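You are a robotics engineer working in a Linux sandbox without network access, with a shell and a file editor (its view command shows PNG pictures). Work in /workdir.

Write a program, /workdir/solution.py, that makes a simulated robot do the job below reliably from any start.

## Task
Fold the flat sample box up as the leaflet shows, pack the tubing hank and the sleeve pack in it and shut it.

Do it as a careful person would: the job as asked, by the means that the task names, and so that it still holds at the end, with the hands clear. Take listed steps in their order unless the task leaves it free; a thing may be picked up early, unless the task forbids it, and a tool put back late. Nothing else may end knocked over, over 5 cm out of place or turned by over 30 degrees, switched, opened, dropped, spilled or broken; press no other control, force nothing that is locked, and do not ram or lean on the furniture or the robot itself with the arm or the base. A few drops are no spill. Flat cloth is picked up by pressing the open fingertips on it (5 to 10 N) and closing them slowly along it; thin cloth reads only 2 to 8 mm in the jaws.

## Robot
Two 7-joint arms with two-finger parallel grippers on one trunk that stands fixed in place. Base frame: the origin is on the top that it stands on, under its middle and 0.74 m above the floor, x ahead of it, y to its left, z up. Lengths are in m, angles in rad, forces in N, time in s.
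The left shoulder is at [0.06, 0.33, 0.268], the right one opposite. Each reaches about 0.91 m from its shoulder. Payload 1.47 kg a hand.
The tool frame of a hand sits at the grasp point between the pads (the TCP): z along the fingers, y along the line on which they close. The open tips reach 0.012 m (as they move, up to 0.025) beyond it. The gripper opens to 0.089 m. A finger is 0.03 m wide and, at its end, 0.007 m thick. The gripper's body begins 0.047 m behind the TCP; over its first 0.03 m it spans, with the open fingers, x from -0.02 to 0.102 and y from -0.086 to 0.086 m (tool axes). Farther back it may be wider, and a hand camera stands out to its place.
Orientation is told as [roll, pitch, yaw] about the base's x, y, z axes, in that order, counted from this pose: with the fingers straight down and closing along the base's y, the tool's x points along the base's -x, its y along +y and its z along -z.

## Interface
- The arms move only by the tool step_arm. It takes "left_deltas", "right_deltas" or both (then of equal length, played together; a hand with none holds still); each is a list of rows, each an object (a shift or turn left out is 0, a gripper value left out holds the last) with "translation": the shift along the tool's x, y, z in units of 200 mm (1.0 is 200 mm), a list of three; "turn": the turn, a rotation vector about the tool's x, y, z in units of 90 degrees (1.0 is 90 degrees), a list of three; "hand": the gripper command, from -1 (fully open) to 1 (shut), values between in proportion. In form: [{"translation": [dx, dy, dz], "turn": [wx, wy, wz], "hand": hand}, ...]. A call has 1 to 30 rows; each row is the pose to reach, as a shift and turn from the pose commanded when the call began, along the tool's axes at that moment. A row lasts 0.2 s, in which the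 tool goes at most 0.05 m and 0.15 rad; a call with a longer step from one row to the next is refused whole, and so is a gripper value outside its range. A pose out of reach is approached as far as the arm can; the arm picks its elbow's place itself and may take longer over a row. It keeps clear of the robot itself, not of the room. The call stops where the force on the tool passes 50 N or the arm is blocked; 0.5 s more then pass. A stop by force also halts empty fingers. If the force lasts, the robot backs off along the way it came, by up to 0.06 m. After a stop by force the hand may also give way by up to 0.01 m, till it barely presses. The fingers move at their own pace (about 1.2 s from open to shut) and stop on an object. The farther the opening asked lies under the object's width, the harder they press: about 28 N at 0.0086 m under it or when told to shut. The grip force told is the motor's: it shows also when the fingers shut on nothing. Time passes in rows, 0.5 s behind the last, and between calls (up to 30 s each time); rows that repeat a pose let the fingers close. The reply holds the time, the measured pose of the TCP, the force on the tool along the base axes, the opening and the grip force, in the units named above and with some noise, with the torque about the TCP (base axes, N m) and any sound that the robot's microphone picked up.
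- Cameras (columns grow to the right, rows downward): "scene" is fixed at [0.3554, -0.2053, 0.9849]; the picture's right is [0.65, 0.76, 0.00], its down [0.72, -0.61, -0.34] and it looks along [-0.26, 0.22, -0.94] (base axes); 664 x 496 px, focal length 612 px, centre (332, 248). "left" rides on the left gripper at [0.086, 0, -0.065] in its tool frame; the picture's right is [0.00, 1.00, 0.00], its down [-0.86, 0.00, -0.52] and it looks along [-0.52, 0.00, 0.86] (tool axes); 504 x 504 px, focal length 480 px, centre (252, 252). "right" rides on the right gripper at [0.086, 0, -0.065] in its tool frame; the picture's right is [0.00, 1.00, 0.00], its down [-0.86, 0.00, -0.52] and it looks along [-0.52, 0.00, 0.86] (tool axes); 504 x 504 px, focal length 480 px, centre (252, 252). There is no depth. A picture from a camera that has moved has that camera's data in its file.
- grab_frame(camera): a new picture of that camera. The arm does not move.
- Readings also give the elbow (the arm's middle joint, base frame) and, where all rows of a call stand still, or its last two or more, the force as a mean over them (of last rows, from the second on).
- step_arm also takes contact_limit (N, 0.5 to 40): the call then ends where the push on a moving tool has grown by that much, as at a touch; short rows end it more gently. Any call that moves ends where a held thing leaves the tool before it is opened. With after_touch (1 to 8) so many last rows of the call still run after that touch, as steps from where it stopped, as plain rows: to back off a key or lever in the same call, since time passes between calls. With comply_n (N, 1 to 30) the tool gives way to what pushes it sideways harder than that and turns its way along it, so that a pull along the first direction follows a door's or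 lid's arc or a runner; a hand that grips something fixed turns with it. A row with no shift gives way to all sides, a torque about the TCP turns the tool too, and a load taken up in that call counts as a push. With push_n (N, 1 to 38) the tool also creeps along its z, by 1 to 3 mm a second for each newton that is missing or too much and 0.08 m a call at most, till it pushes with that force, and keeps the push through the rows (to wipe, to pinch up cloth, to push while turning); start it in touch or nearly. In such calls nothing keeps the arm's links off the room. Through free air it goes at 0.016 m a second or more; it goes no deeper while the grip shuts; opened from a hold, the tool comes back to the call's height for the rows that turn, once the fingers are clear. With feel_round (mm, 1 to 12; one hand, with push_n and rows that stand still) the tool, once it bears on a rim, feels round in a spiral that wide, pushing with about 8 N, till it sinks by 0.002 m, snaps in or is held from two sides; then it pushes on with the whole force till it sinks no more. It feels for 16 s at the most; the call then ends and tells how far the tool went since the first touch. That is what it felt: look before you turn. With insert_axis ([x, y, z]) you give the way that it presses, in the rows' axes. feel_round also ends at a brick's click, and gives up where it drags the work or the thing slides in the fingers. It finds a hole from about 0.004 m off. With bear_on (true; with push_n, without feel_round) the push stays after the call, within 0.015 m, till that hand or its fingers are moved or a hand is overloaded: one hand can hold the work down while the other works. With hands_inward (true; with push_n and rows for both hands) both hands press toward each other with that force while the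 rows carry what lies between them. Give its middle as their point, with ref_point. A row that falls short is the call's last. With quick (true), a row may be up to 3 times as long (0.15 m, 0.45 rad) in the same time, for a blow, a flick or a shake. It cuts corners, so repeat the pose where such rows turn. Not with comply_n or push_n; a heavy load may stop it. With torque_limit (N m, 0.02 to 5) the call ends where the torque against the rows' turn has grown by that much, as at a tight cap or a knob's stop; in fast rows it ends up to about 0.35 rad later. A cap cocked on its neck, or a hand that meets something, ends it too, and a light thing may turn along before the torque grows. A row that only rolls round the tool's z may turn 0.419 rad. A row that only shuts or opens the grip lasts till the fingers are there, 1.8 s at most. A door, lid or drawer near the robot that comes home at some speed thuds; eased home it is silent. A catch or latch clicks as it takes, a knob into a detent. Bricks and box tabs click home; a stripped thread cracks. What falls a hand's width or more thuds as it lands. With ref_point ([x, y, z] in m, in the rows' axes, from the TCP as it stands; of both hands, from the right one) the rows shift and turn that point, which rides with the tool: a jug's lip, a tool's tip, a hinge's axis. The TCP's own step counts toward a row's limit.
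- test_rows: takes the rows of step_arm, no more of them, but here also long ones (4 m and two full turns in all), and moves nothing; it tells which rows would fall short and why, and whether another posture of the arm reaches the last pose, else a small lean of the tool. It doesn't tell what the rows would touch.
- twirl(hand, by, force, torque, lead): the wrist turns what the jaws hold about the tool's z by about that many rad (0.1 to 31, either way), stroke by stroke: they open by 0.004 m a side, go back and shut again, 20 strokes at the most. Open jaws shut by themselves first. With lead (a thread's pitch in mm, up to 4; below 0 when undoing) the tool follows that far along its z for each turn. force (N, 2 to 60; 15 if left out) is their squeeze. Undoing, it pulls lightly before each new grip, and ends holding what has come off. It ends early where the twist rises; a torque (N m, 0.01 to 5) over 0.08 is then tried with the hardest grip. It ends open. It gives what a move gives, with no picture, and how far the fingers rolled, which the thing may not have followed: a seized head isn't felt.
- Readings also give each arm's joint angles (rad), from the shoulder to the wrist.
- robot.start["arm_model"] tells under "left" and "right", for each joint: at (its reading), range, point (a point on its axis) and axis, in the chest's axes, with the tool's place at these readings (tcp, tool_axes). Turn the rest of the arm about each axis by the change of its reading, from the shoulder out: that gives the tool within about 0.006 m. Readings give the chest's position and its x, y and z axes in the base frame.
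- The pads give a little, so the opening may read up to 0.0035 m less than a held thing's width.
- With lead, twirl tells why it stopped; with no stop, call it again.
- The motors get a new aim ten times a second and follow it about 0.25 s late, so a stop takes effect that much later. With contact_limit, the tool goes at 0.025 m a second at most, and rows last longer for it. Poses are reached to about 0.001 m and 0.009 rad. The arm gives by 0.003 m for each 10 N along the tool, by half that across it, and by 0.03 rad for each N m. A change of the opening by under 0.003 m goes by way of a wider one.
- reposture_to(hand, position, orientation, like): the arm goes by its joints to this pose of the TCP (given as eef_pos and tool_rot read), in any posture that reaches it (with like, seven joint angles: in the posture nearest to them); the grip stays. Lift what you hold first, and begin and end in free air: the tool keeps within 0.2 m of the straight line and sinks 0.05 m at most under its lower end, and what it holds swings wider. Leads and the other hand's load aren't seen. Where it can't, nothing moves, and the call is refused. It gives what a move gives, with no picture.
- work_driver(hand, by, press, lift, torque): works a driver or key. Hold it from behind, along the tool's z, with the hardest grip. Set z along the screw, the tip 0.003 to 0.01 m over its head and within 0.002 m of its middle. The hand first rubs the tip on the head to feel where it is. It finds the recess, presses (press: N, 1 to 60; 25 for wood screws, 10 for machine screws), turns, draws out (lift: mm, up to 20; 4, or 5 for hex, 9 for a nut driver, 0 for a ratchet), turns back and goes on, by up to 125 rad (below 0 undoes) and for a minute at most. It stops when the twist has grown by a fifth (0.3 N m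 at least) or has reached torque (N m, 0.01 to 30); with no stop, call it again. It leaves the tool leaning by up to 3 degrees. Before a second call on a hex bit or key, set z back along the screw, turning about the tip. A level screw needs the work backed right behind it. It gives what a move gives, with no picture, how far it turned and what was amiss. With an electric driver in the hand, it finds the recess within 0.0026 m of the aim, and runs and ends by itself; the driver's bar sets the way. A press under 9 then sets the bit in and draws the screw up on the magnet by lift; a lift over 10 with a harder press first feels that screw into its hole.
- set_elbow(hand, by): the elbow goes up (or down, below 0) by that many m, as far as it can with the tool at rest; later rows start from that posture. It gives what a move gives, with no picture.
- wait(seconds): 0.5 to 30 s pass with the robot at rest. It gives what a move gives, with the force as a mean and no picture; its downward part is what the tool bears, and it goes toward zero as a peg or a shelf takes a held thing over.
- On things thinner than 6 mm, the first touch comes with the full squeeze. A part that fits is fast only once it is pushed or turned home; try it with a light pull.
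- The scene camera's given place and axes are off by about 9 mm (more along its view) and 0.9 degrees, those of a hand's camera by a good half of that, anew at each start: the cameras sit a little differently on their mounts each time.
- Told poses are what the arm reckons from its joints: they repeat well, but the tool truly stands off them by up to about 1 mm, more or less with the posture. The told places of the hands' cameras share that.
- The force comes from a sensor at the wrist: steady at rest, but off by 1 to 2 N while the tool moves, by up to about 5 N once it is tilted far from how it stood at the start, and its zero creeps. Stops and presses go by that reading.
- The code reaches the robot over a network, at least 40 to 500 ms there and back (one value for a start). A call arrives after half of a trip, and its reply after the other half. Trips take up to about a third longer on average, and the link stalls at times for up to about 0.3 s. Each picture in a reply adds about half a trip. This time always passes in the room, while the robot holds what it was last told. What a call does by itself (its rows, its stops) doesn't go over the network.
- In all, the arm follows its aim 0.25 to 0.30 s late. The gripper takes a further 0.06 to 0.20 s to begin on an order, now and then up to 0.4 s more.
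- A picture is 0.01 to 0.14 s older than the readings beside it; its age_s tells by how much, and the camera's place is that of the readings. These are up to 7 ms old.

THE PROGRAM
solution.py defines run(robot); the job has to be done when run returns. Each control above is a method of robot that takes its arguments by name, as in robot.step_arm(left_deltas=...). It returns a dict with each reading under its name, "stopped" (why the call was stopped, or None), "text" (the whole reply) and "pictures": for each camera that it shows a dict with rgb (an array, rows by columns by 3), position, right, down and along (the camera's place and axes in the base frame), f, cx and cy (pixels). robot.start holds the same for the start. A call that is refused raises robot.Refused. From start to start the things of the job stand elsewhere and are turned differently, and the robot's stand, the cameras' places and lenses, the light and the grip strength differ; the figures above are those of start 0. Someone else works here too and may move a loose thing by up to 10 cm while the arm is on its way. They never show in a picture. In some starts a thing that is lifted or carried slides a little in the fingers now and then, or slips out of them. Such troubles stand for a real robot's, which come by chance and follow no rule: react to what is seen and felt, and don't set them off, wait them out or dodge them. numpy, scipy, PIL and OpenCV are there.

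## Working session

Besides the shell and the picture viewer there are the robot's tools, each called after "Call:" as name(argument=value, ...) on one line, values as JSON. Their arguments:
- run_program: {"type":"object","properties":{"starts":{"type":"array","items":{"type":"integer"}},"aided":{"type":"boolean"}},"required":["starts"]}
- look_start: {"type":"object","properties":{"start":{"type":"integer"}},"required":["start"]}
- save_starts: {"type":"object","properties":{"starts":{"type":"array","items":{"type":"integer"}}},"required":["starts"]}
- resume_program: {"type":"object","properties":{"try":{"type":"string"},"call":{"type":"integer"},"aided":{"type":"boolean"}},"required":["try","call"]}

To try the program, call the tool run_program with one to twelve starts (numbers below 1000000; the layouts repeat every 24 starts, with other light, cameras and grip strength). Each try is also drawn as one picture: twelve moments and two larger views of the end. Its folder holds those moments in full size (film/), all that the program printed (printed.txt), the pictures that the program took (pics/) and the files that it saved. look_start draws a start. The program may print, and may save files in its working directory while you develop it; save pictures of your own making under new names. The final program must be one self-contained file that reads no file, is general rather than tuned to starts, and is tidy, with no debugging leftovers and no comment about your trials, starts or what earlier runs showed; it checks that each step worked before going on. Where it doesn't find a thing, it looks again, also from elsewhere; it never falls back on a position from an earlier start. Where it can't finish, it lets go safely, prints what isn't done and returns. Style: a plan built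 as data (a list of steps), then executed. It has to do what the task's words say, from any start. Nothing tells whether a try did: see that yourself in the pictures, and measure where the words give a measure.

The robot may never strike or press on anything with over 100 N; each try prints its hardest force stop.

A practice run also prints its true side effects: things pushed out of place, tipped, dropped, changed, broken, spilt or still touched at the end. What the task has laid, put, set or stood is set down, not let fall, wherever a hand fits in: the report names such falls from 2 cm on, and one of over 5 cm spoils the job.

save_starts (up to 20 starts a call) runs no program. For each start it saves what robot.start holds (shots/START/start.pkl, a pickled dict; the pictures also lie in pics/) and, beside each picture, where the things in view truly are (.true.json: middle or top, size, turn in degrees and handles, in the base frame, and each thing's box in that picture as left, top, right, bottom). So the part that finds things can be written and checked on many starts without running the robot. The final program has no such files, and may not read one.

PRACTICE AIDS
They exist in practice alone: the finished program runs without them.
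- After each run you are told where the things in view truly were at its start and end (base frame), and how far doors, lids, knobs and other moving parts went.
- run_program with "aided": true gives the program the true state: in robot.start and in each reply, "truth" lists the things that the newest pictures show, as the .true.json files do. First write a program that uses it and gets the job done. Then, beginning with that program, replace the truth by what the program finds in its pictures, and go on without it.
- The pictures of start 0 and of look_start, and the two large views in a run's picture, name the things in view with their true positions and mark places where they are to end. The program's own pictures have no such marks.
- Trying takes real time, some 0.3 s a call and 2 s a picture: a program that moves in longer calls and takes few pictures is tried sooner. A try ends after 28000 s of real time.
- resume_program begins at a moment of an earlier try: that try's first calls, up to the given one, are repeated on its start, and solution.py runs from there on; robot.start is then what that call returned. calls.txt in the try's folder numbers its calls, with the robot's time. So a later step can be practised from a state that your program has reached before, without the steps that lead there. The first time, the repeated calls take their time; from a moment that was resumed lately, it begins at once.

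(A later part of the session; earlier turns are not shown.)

```bash
cd /workdir && for s in 17 10 7 22; do echo == $s; awk '/^ACT roll_in/{n++} /^ACT move_box/{if(n)n=9} n==1' runs/078_start$s/log.txt | cut -c1-190 | sed 's/q\[[^]]*\]//; s/; the commanded.*//' | sed -n '7,20p' ; done; echo; grep -B12 -A8 'passed its limit at 50 N (the readings are from after the stop); the commanded pose is now the measured one$' runs/078_start22/log.txt | head -24 | cut -c1-220
```

```text
== 17
#295 551s | l [5.8 25.8 10.5] e[0.8 -0.2 2.3] F[0.2 2.4 8.3] g0.0
#296 554s | l [5.8 25.7 10.3] e[-1.1 -2.7 10.1] F[-1.7 6.5 28. ] g0.0
#297 555s | l [5.7 25.7 10.3] e[-0.6 -2.9 11.5] F[0.4 5.2 30.1] g0.0
#299 560s | r [-9.2 -59.3 40.1] e[0.8 -0.6 1.2] F[-0. -3.1 2. ] g29.2
#300 564s | r [-8.6 -52. 21.1] e[1.4 -0.5 7.1] F[-4.6 -4.3 16.5] g34.8
#301 566s | r [-8.3 -51. 11.9] e[1.7 1.5 9.9] F[-8.3 -1.2 25.4] g39.6
#302 568s | r [-8.1 -52. 11.8] e[1.9 5.5 8.3] F[-7.2 8.4 22.2] g40.0
#303 570s | r [-7.9 -52.6 11.8] e[2.1 7.4 8.3] F[-6.8 11.7 21.5] g40.0
#304 572s | r [-7.9 -52.7 11.8] e[2.1 7.8 8.3] F[-7.1 11.7 21.7] g39.6
#305 574s | r [-7.7 -52.9 11.8] e[2.3 7.6 8.3] F[-5.6 11.6 20.8] g39.6
#306 575s | r [-9.9 -60. 4.1] e[0.1 1. 0.6] F[0. 0.2 0.1] g88.8
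#307 577s | r [-10.2 -60.1 80.6] e[-0.2 0.9 0.6] F[-0.4 0.2 0.1] g88.8
NOTE roll_in the inner wall did not go down
#308 580s | l [9.6 29. 149.8] e[1.1 -0.5 -0.1] F[-0. 0. 0.3] g0.0  | r [-13.1 -73. 150.3] e[-0.2 0.3 0.4] F[-0.2 -0.1 0.2] g88.8
== 10
#285 573s | l [5.3 25.9 10.5] e[0.3 -0.1 2.2] F[0.4 1.6 6.6] g0.0
#286 575s | l [5.3 25.9 10.1] e[-1.7 -2.5 10.4] F[-1.1 4.9 27.2] g0.0
#287 577s | l [5. 25.8 10. ] e[-1.7 -2.2 11.7] F[-0.9 6.8 32.8] g0.0
#289 582s | r [-10.6 -59.8 39.5] e[-0.6 -1.1 0.7] F[-0.4 -3.3 1.8] g29.2
#290 586s | r [-9.5 -50.9 20.3] e[0.5 0.6 6.3] F[-5.9 -0.3 16.3] g35.7
#291 589s | r [-9.3 -50.1 7.4] e[0.7 2.4 5.4] F[-3.3 2.9 13.7] g42.4
#292 592s | r [-8.7 -51.8 7.3] e[1.3 5.7 3.8] F[-0.9 11.1 8.5] g42.4
#293 594s | r [-8.6 -53.6 7.3] e[1.4 6.4 3.8] F[-0.2 13.2 8. ] g42.4
#294 596s | r [-8.6 -53.9 7.3] e[1.4 6.6 3.8] F[-0.1 12.3 8.1] g42.4
#295 597s | r [-8.6 -54.2 7.3] e[1.4 6.3 3.8] F[-0. 11.7 8.2] g42.4
#296 599s | r [-10.8 -61.2 3. ] e[-0.8 -0.2 -0.5] F[0.1 0.2 0. ] g88.8
#297 601s | r [-10.6 -61.3 80. ] e[-0.6 -0.3 0. ] F[-0.1 -0.1 -0.1] g88.8
NOTE roll_in the inner wall did not go down
#298 604s | l [9.2 28.3 150.5] e[1.3 -0.1 -0.1] F[0.1 -0.4 0. ] g0.0 | r [-13.9 -75.1 150.3] e[-0.5 -0.1 -0.3] F[-0. 0.4 0. ] g88.8
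== 7
#224 416s | l [5.1 26.3 10.6] e[0.1 0.3 2.4] F[0. 1.8 5.8] g0.0
#225 418s | l [5.1 26.3 10.2] e[-1.8 -2.2 10.5] F[-0.6 5. 27.2] g0.0
#226 420s | l [5.1 26.3 10.2] e[-1.7 -1.9 11.9] F[-0.5 5.8 30.2] g0.0
#228 425s | r [-9.8 -59.8 39.6] e[0.2 -1.2 0.8] F[-1. -4. 4.6] g28.8
#229 428s | r [-9.1 -51.3 16.4] e[0.9 0.2 2.4] F[0.3 -2.5 6.3] g30.0
#230 431s | r [-9.6 -51.3 3.5] e[0.4 1.2 1.5] F[0.5 -1. 4.2] g30.5
#231 433s | r [-9.6 -55.2 3.9] e[0.4 2.3 0.4] F[-1. 2.8 2.5] g24.0
#232 436s | r [-9.4 -59.1 4.1] e[0.6 0.9 0.6] F[-0.1 1.1 4.3] g16.0
#233 438s | r [-9.4 -62.3 4.1] e[0.6 -1.8 0.6] F[1.3 -3.7 3. ] g9.2
#234 444s | r [-9.5 -62.3 4.1] e[0.5 -1.8 0.6] F[1.2 -3.7 3. ] g9.2
#235 445s | r [-10.3 -61. 3.4] e[-0.3 -0. -0.1] F[-0.1 -0. 0.5] g35.5
#236 447s | r [-10.1 -60. 80.5] e[-0.1 1. 0.5] F[-0.2 -0.3 0.3] g35.5
#237 454s | r [-10.1 -57.4 61.4] e[-0.1 0.6 0.2] F[0. -0.1 0.2] g0.0 heard: click, click
#238 455s | r [-10.3 -57.1 70.5] e[-0.3 0.9 0.5] F[-0.2 -0.2 0.5] g0.0
== 22
#265 547s | l [3.8 25.4 10.4] e[-1.2 -0.6 2.2] F[0.5 1.7 5.9] g0.0
#266 549s | l [3.8 25.4 10.1] e[-3.2 -3.2 10.2] F[-1. 4.7 26.8] g0.0
#267 551s | l [3.8 25.4 10.1] e[-3. -2.7 11.8] F[-0.9 5.6 29.9] g0.0
#269 556s | r [-9.8 -59.5 39.8] e[0.2 -0.8 1. ] F[0.6 -3.4 2.1] g29.1
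#270 560s | r [-9. -51.3 17.2] e[1. 0.2 3.2] F[0. -1.5 6.6] g30.1
#271 563s | r [-9.4 -51.5 4.5] e[0.6 1. 2.5] F[0.9 -0.1 3.1] g30.4
#272 565s | r [-9.6 -55.6 4.1] e[0.4 1.9 0.6] F[1.3 3.9 0.9] g23.9
#273 567s | r [-9.4 -59.2 4.8] e[0.6 0.8 1.3] F[0.7 2.7 2. ] g16.4
#274 569s | r [-9.9 -62.4 4.6] e[0.1 -1.9 1.1] F[2.5 -4.4 0.8] g9.6
#275 572s | r [-10.1 -62.4 4.6] e[-0.1 -1.9 1.1] F[2.6 -4.1 0. ] g9.3
#276 573s | r [-10.3 -60.7 4.6] e[-0.3 0.3 1.1] F[0.4 0.2 -0.1] g36.3
#277 575s | r [-10.7 -60.7 80.4] e[-0.7 0.3 0.4] F[-0.3 0.3 0.4] g36.3
#278 582s | r [-10.5 -57.5 61.6] e[-0.5 0.5 0.3] F[0.1 -0.1 0.2] g0.0 heard: click, click
#279 583s | r [-10.4 -57.8 70.6] e[-0.4 0.2 0.6] F[-0.4 -0.3 0.1] g0.0

ACT move_box 
#47 80s | l [157.2 -145.3 265.6] e[0. -0.2 -0.2] F[-0. -0. -0.1] g0.0 | r [-77.2 -50.7 265.8] e[-0.3 0.1 -0.3] F[-0.7 -0.2 -0.3] g0.0
#48 82s | r [-97.7 49.9 140.3] e[0. 0. 0.] F[-0.8 -0.6 0. ] g0.0
#49 84s | l [104.4 -20.3 139.7] e[0. 0. 0.] F[0.1 0.1 -0.1] g0.0
#51 86s | l [103.3 -19.6 50.5] e[-0.6 0.3 0.3] F[0. 0. 0.2] g0.0 | r [-99.2 50.6 50. ] e[-1. 0.5 -0.1] F[-0.7 -0.1 0.4] g0.0
#52 89s | l [103.3 -19.3 9.6] e[-0.5 0.6 0.5] F[-0.1 -0.2 -0. ] g0.0 | r [-99. 50.3 9.3] e[-0.9 0.2 0.2] F[-0.8 -0.5 -0.2] g0.0
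#53 90s | l [102.9 -19.7 4.9] e[-1. 0.2 0.8] F[-0.3 -0.7 1.4] g0.0 | r [-98.2 50.1 4.7] e[-0. 0. 0.6] F[-0.7 0.7 3.1] g0.0
#54 92s | l [103. -19.7 4.7] e[-2.1 0.1 2.5] F[-1.6 0.4 4.1] g0.0 | r [-98.4 50.1 4.6] e[0.5 -1.4 2. ] F[1.4 -0.6 4.7] g0.0
#55 94s | l [103.1 -19.7 4.6] e[-1.7 -0.2 3.1] F[0.5 0.6 7.6] g0.0 | r [-98.4 50.1 4.5] e[0.2 -1.4 2.3] F[-2.8 -0.6 8.2] g0.0
#56 95s | r [-98.4 50.1 4.6] e[0.7 -1.2 2.2] F[1. -0.7 5. ] g0.0
#57 96s | r [-98.5 50.1 4.5] e[0.5 -1.2 2.3] F[1.8 2.7 9.1] g0.0
#58 98s | r [-98.4 50.1 4.5] e[0.4 -1.7 2.2] F[-2.5 0.1 9. ] g0.0
#59 99s | l [33. 67.2 4.9] e[-67.4 80.9 3.4] F[0.1 0.4 0.9] g0.0 | r [-181.5 59.5 4.9] e[-76.1 7.5 2.6] F[0.3 -0.7 0.9] g0.0 stopped in row 4 (right hand): the force on the tool passed its limit at 50 N (the readings are
NOTE move_box a move fell short: stopped in row 4 (right hand): the force on the tool passed its limit at 50 N (the readings are from after the stop); the commanded
#60 101s | l [32.1 67.1 140.4] e[-0.9 -0.1 0.4] F[-0.2 -0.4 -0.2] g0.0 | r [-181. 59.2 139.8] e[0.5 -0.3 -0.2] F[-0.3 -0.2 -0.2] g0.0
#61 103s | l [126.6 -25.6 266.1] e[0. 0. 0.] F[-0. 0.1 -0.2] g0.0
#62 106s | r [-125.8 -26.7 266.1] e[0. 0. 0.] F[-0.3 0. -0.1] g0.0
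#63 108s | l [126.9 -26.3 265.5] e[0.2 -0.6 -0.6] F[-0. 0. 0.] g88.3 | r [-125.9 -26.5 265.7] e[-0.1 0.2 -0.4] F[-0.2 0. -0.1] g88.7
#65 SEE  box=[-73.  49.] 21.0 t0
   EST  err [-1.4  1.8] -0.1 share 0.95
ACT move_box 
```

```bash
cd /workdir && for d in runs/077_start{17,20,3,5} runs/078_start{17,10,7,22,5,13}; do echo -n "$d  "; grep -m1 -B2 '^ACT roll_in' $d/log.txt | head -1 | grep -o '[RL]S=[0-9]*\|[RL]FE=[0-9]*' | tr '\n' ' ';  awk '/^ACT roll_in/{n++} n==1' $d/log.txt | grep '^#[0-9]* [0-9]*s | r' | grep -v 'g0.0' | grep -v 'e\[0. 0. 0.\]' | sed -n '1,2p' | sed 's/.*| r//' | tr '\n' '|'; echo; done; grep -A1 'SEE.*IW=32' runs/078_start17/log.txt | head -2;  grep -A1 'SEE.*IW=32' runs/078_start10/log.txt | head -2; for s in 17 10 7 13; do awk '/^ACT fold (right|left) side/{n=1} /^ACT fold_ears/{n=0} n' runs/078_start$s/log.txt | grep -E '\[-?(6[0-9]|7[0-9])\.[0-9]* +-?(19|20|21)\.[0-9]* +(1[0-9]|2[0-2])\.' | cut -c1-110; done
```

```text
runs/077_start17  LFE=90 LS=86 RFE=89 RS=86  [-9.6 -59.6 39.7] e[0.4 -0.9 0.8] F[-1. -3.8 3.5] g29.6| [-8.4 -51.4 16.9] e[1.6 0.1 2.9] F[-0.2 -1.4 7.2] g30.0|
runs/077_start20  LFE=90 LS=86 RFE=89 RS=87  [-11. -60. 40.1] e[-1. -1.4 1.2] F[-2. -2.5 1.5] g29.2| [-8.9 -50.8 16.6] e[1.1 0.7 2.6] F[-0.8 0. 6. ] g29.2|
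runs/077_start3  LFE=89 LS=88 RFE=89 RS=87  [-9.5 -59.6 39.8] e[0.5 -0.9 1. ] F[-0.6 -3.7 2.6] g29.3| [-8.3 -51.1 17.7] e[1.7 0.4 3.7] F[1.1 -0.9 6.3] g30.5|
runs/077_start5  LFE=90 LS=88 RFE=89 RS=88  [-9.2 -60.2 38.7] e[0.8 -1.5 -0.1] F[-1.1 -4.3 1.2] g29.6| [-8.1 -51.5 16.2] e[1.9 0. 2.2] F[-0.5 -2. 6.8] g30.0|
runs/078_start17  LFE=90 LS=86 RFE=89 RS=85  [-9.2 -59.3 40.1] e[0.8 -0.6 1.2] F[-0. -3.1 2. ] g29.2| [-8.6 -52. 21.1] e[1.4 -0.5 7.1] F[-4.6 -4.3 16.5] g34.8|
runs/078_start10  LFE=90 LS=86 RFE=89 RS=86  [-10.6 -59.8 39.5] e[-0.6 -1.1 0.7] F[-0.4 -3.3 1.8] g29.2| [-9.5 -50.9 20.3] e[0.5 0.6 6.3] F[-5.9 -0.3 16.3] g35.7|
runs/078_start7  LFE=89 LS=86 RFE=88 RS=86  [-9.8 -59.8 39.6] e[0.2 -1.2 0.8] F[-1. -4. 4.6] g28.8| [-9.1 -51.3 16.4] e[0.9 0.2 2.4] F[0.3 -2.5 6.3] g30.0|
runs/078_start22  LFE=89 LS=87 RFE=90 RS=85  [-9.8 -59.5 39.8] e[0.2 -0.8 1. ] F[0.6 -3.4 2.1] g29.1| [-9. -51.3 17.2] e[1. 0.2 3.2] F[0. -1.5 6.6] g30.1|
runs/078_start5  LFE=90 LS=87 RFE=90 RS=86  [-9.8 -59.9 39. ] e[0.2 -1.2 0.1] F[0.4 -3.7 1. ] g29.6| [-8.8 -51.6 17.5] e[1.2 -0.1 3.5] F[0.3 -3.7 7.2] g30.0|
runs/078_start13  LFE=90 LS=87 RFE=89 RS=87  [-10.3 -59.2 39.5] e[-0.3 -0.5 0.7] F[-0.2 -3.2 1.2] g29.1| [-9. -51.8 17. ] e[1. -0.3 3. ] F[0.4 -4. 6.4] g30.4|
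#313 SEE FW=52 IW=32 LBE=90 LFE=89 LS=86 RBE=89 RFE=89 RS=86 WT=58 box=[  0.7 -10.6] 0.2 t0
   EST fw=51 iw=95 lbe=93 lfe=92 ls=89 rbe=93 rfe=90 rs=85 wt=82 err [-0.1 -0.1] -0.3 share 0.93
#303 SEE FW=52 IW=32 LBE=90 LFE=89 LS=86 RBE=89 RFE=89 RS=87 WT=58 box=[  0.4 -10.5] 1.2 t0
   EST fw=53 iw=95 lbe=92 lfe=93 ls=86 rbe=92 rfe=91 rs=91 rw=-6 wt=81 err [0.1 1.6] 0.5 share 0.94
#170 296s | l [72. 20.7 21.2] e[1.9 0.7 3.5] F[8.9 1.9 8.4] g0.0
#171 299s | l [67.7 20.3 14.3] e[0.6 0.3 2.8] F[8.3 3.2 10. ] g0.0
#198 350s | r [-72.9 20.6 19.9] e[-2.9 0.6 2.2] F[-10.6 2.2 10.3] g0.0
#199 353s | r [-68.5 20.8 13.5] e[-1.4 0.8 2. ] F[-9.3 2.2 11.1] g0.0
#114 204s | l [73.2 20.6 20.8] e[3.2 0.6 3.1] F[9.7 0.7 8.4] g0.0
#115 207s | l [69.2 20.9 13.9] e[2.1 0.9 2.4] F[9.3 1.3 9.4] g0.0
#141 260s | r [-72.2 19.9 20.9] e[-2.1 -0.1 3.2] F[-7.7 2.2 8.5] g0.0
#142 263s | r [-67.9 19.7 14.4] e[-0.8 -0.3 2.9] F[-7.3 3.5 11.3] g0.0
#99 162s | l [73.1 20.8 20.5] e[3. 0.8 2.8] F[9.4 1.3 9.5] g0.0
#100 165s | l [69.1 20.9 13.7] e[2. 0.9 2.2] F[8.4 1.7 9.9] g0.0
#126 215s | r [-71.5 20.6 21.2] e[-1.4 0.6 3.5] F[-8.3 2.4 8.9] g0.0
#127 218s | r [-67.2 20.6 14.6] e[-0.1 0.6 3.1] F[-7.3 3.2 10.7] g0.0
#114 216s | l [72.8 19.9 20.4] e[2.7 -0.1 2.7] F[10. 1.5 9.9] g0.0
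#115 219s | l [68.7 19.8 13.8] e[1.6 -0.2 2.3] F[8.7 2.3 9.6] g0.0
#141 275s | r [-73.2 20.3 19.9] e[-3.2 0.3 2.2] F[-10.1 0.7 8.6] g0.0
#142 278s | r [-69.1 20.5 13.5] e[-2. 0.5 2. ] F[-8.5 1.6 9.8] g0.0
```

```bash
cd /workdir && awk '/^ACT pack tub/{n=1} /^ACT pack sle/{n=0} n' runs/078_start22/log.txt | cut -c1-150 | grep -v 'e\[0. 0. 0.\]' | sed -n '1,44p'; for s in 10 5 7 13 22; do grep -A1 SEE runs/078_start$s/log.txt | tail -2 | sed 's/[LRlr][FBfb][Ee]=[0-9]* //g'; grep CONFIRM runs/078_start$s/log.txt | tr '\n' ' '; echo; done
```

```text
ACT pack tubing hank   
   FIND tubing hank [ 193.9 -323.7    1.8] (193, -325, 9, 28.0, 0) 
NOTE carry right Grip(x=0, y=30.5, cam=180, width=22, opening=37, askew=0) 20 202 -90 63
#426 917s | r [104.6 -216.2 265.9] e[0.2 0.2 -0.1] F[-0. 0.2 -0. ] g37.5
#428 921s | r [-2.8 -296.2 72.5] e[-0.3 -1. 0.2] F[0.1 0.1 0.3] g37.5
   FIND tubing hank [ 194.5 -323.6    0.5] (193, -325, 9, 28.0, 0) 
#430 922s | r [-1.9 -296. 47.4] e[-0.1 -0.9 0.1] F[0.1 0.5 0.7] g37.2
#431 925s | r [-2.1 -295.2 7.7] e[-0.3 -0.1 0.4] F[0.6 0.1 0.5] g37.5
#432 928s | r [-2.1 -295.3 7.9] e[-0.3 -0.2 0.6] F[0.1 -0. 0.9] g21.1
#434 931s | r [-1.9 -295.4 70.2] e[-0.1 -0.3 0.2] F[-0. 0.1 0.2] g17.0
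NOTE hold 305 [ 4.  12.  65.6] 17.0
#436 935s | r [5.8 1.8 73.7] e[0.3 -0.2 0.7] F[-0.1 0.4 0.1] g17.0
NOTE hold 305 [ 4.  12.  65.6] 17.0
#438 937s | r [6.3 1.6 66.2] e[0.8 -0.4 0.9] F[-0.1 0.2 0.6] g17.0
#439 940s | r [6.6 1.8 18.4] e[1.1 -0.2 7.6] F[0.2 0.5 0.9] g16.1 stopped in row 3 (right hand): the force on the tool changed by as much as was asked
#440 941s | r [6.7 1.8 18.3] e[0.1 0. -0.1] F[0. 0.1 0.6] g30.4
#441 944s | r [5.7 2.4 206.2] e[-0.9 0.6 -0. ] F[-0.1 0.1 0.7] g30.4
#444 952s | r [65.7 -69.6 265.5] e[-0. 0.2 0.2] F[0. 0.3 0.8] g88.7
   FIND tubing hank [182.4 -42.6   3.1] (183, -45, 12, 76.0, 0) 
NOTE pack the tubing hank does not lie in its place in the box
#448 SEE BW=36 FLAP=58 FW=89 IW=95 LBE=89 LFE=90 LS=88 LW=95 LID=5 RBE=89 RFE=90 RS=89 RW=94 WT=84 box=[ 0.2 -0.2] 0.2 t0
   EST bw=35 flap=56 fw=89 iw=93 lbe=93 lfe=92 ls=89 lw=94 lid=5 rbe=91 rfe=90 rs=91 rw=93 wt=98 err [ 0.2 -0. ] 0.2 share 1.00
   FIND tubing hank [182.4 -42.7   3.8] (183, -45, 12, 76.0, 0) 
ACT pack tubing hank   
   FIND tubing hank [182.1 -42.4   1. ] (183, -45, 12, 76.0, 0) 
NOTE carry right Grip(x=0, y=30.5, cam=0, width=22, opening=37, askew=0) 0 181 -50 63
#452 963s | r [104.6 -216.8 265.4] e[0.1 0.2 -0.4] F[0.2 -0. 0.7] g37.5
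#454 968s | r [-25.3 -15.8 96.7] e[0.7 0.2 -0.3] F[0.1 0.2 0.8] g37.5
   FIND tubing hank [184.2 -44.5   1.4] (183, -45, 12, 76.0, 0) 
#456 970s | r [-23.3 -18. 45. ] e[0.6 0.1 0. ] F[0.1 0.1 1.2] g37.5
#457 972s | r [-23.4 -18.3 5.2] e[0.6 -0.1 0.2] F[0.3 0.1 0.9] g37.5
#458 975s | r [-23.5 -18.5 4.9] e[0.4 -0.3 -0.1] F[0.1 -0.2 0.9] g20.8
#460 978s | r [-23.4 -18.3 67.8] e[0.5 -0.1 0.1] F[0.1 -0.1 0.4] g20.8
NOTE hold 281 [0. 1. 4.] 20.8
#462 985s | r [-1.4 20.5 67.4] e[1. 0.3 -0.3] F[0.1 -0. 0.3] g20.8
#463 986s | r [-0.9 21.2 68.2] e[0.7 -0.5 0.5] F[0.1 -0. 0.8] g20.5
NOTE hold 281 [0. 2. 6.] 20.5
#465 987s | r [-0.7 21.7 60. ] e[0.9 0. 0. ] F[0.2 -0. 0.6] g20.5
#466 991s | r [-0.6 21.5 5.8] e[1. -0.1 0.3] F[0.2 -0. 0.6] g20.5
#467 992s | r [-0.6 21.7 5.9] e[1. 0. 0.4] F[-0.1 0.1 0.8] g30.7
#468 994s | r [0.2 21.1 206.8] e[0.8 -0.5 0.6] F[0.1 -0. 0.4] g30.7
#471 1001s | r [65.6 -69.7 265.6] e[-0.2 -0.2 -0.2] F[-0.1 0.1 0.6] g88.7
   FIND tubing hank [184.4 -53.    3.9] (185, -55, 12, -156.0, 0) 
#475 SEE BW=36 FLAP=58 FW=89 IW=95 LBE=89 LFE=90 LS=88 LW=95 LID=5 RBE=89 RFE=90 RS=89 RW=94 WT=84 box=[ 0.2 -0. ] 0.2 t0
#614 SEE BW=87 FLAP=85 FW=89 IW=94 LS=88 LW=93 LID=94 RS=89 RW=91 WT=84 box=[-2.  1.] 1.0 t0
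   EST bw=87 flap=87 fw=91 iw=95 ls=90 lw=94 lid=93 rs=88 rw=94 wt=84 err [0.3 1.5] 0.6 share 1.00

#479 SEE BW=87 FLAP=85 FW=89 IW=95 LS=88 LW=94 LID=95 RS=90 RW=93 WT=84 box=[-1.9 -1.7] -0.1 t0
   EST bw=87 flap=87 fw=91 iw=95 ls=95 lw=95 lid=92 rs=89 rw=93 wt=90 err [ 1.  -0.2] -0.6 share 0.96

#457 SEE BW=87 FLAP=84 FW=89 IW=95 LS=88 LW=92 LID=95 RS=90 RW=92 WT=84 box=[-3.2 -0.1] 0.6 t0
   EST bw=87 flap=87 fw=91 iw=95 ls=92 lw=95 lid=92 rs=88 rw=92 wt=84 err [-0.1  1.1] 0.1 share 1.00

#470 SEE BW=87 FLAP=84 FW=89 IW=96 LS=88 LW=94 LID=95 RS=92 RW=93 WT=83 box=[-2.6 -0.3] 0.6 t0
   EST bw=86 flap=87 fw=90 iw=95 ls=91 lw=97 lid=90 rs=91 rw=94 wt=83 err [-0.2  0.9] 0.3 share 1.00

#524 SEE BW=87 FLAP=84 FW=89 IW=95 LS=88 LW=94 LID=95 RS=90 RW=94 WT=84 box=[-2.7 -0.9] 0.2 t0
   EST bw=84 flap=87 fw=89 iw=92 ls=90 lw=94 lid=91 rs=89 rw=93 wt=99 err [-0.4 -0.2] -0.5 share 1.00
```

```bash
cd /workdir && wc dev/*.py
```

```text
   118    896   6450 dev/base.py
    10    131    832 dev/c1.py
    64    666   4059 dev/chk.py
   285   1545  12318 dev/core.py
   264   1397  11263 dev/core_old.py
    81    784   6508 dev/dbg.py
    44    474   3670 dev/dbg_old.py
    16     72    770 dev/e1.py
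    28    186   1646 dev/e2.py
     9     50    528 dev/e3.py
    12    122    753 dev/e4.py
   268   1843  14838 dev/eyes.py
    62    290   4026 dev/fake.py
   318   2132  17047 dev/fold.py
   318   2132  17047 dev/fold_old.py
   318   2132  17047 dev/fold_old2.py
   480   2981  25276 dev/job.py
    26    194   1402 dev/kin.py
    46    533   2931 dev/lib1.py
    75    490   3681 dev/model.py
     9     35    418 dev/mont.py
    12     30    678 dev/ortho.py
   160   1126   8118 dev/plan.py
   109    752   5342 dev/plan_old.py
     9     61    548 dev/s1.py
    49    374   2996 dev/steps.py
    18    120    983 dev/stub.py
    51    506   2950 dev/x1.py
    16    123    983 dev/x10.py
    13    128    937 dev/x11.py
    12    116    852 dev/x12.py
     8     71    563 dev/x13.py
    10     72    624 dev/x14.py
    22    223   1603 dev/x15.py
    37    339   2692 dev/x16.py
    13     73    538 dev/x17.py
    17    209   1350 dev/x18.py
   101    936   7155 dev/x19.py
    22    153   1191 dev/x2.py
    93    852   6530 dev/x20.py
    19    185   1394 dev/x21.py
    27    316   1909 dev/x3.py
    32    354   2254 dev/x4.py
    15    183   1060 dev/x5.py
    15    141   1018 dev/x6.py
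    27    335   2125 dev/x7.py
    24    201   1637 dev/x8.py
    29    279   1927 dev/x9.py
    26    298   2071 dev/y1.py
  3837  27641 214538 total
```

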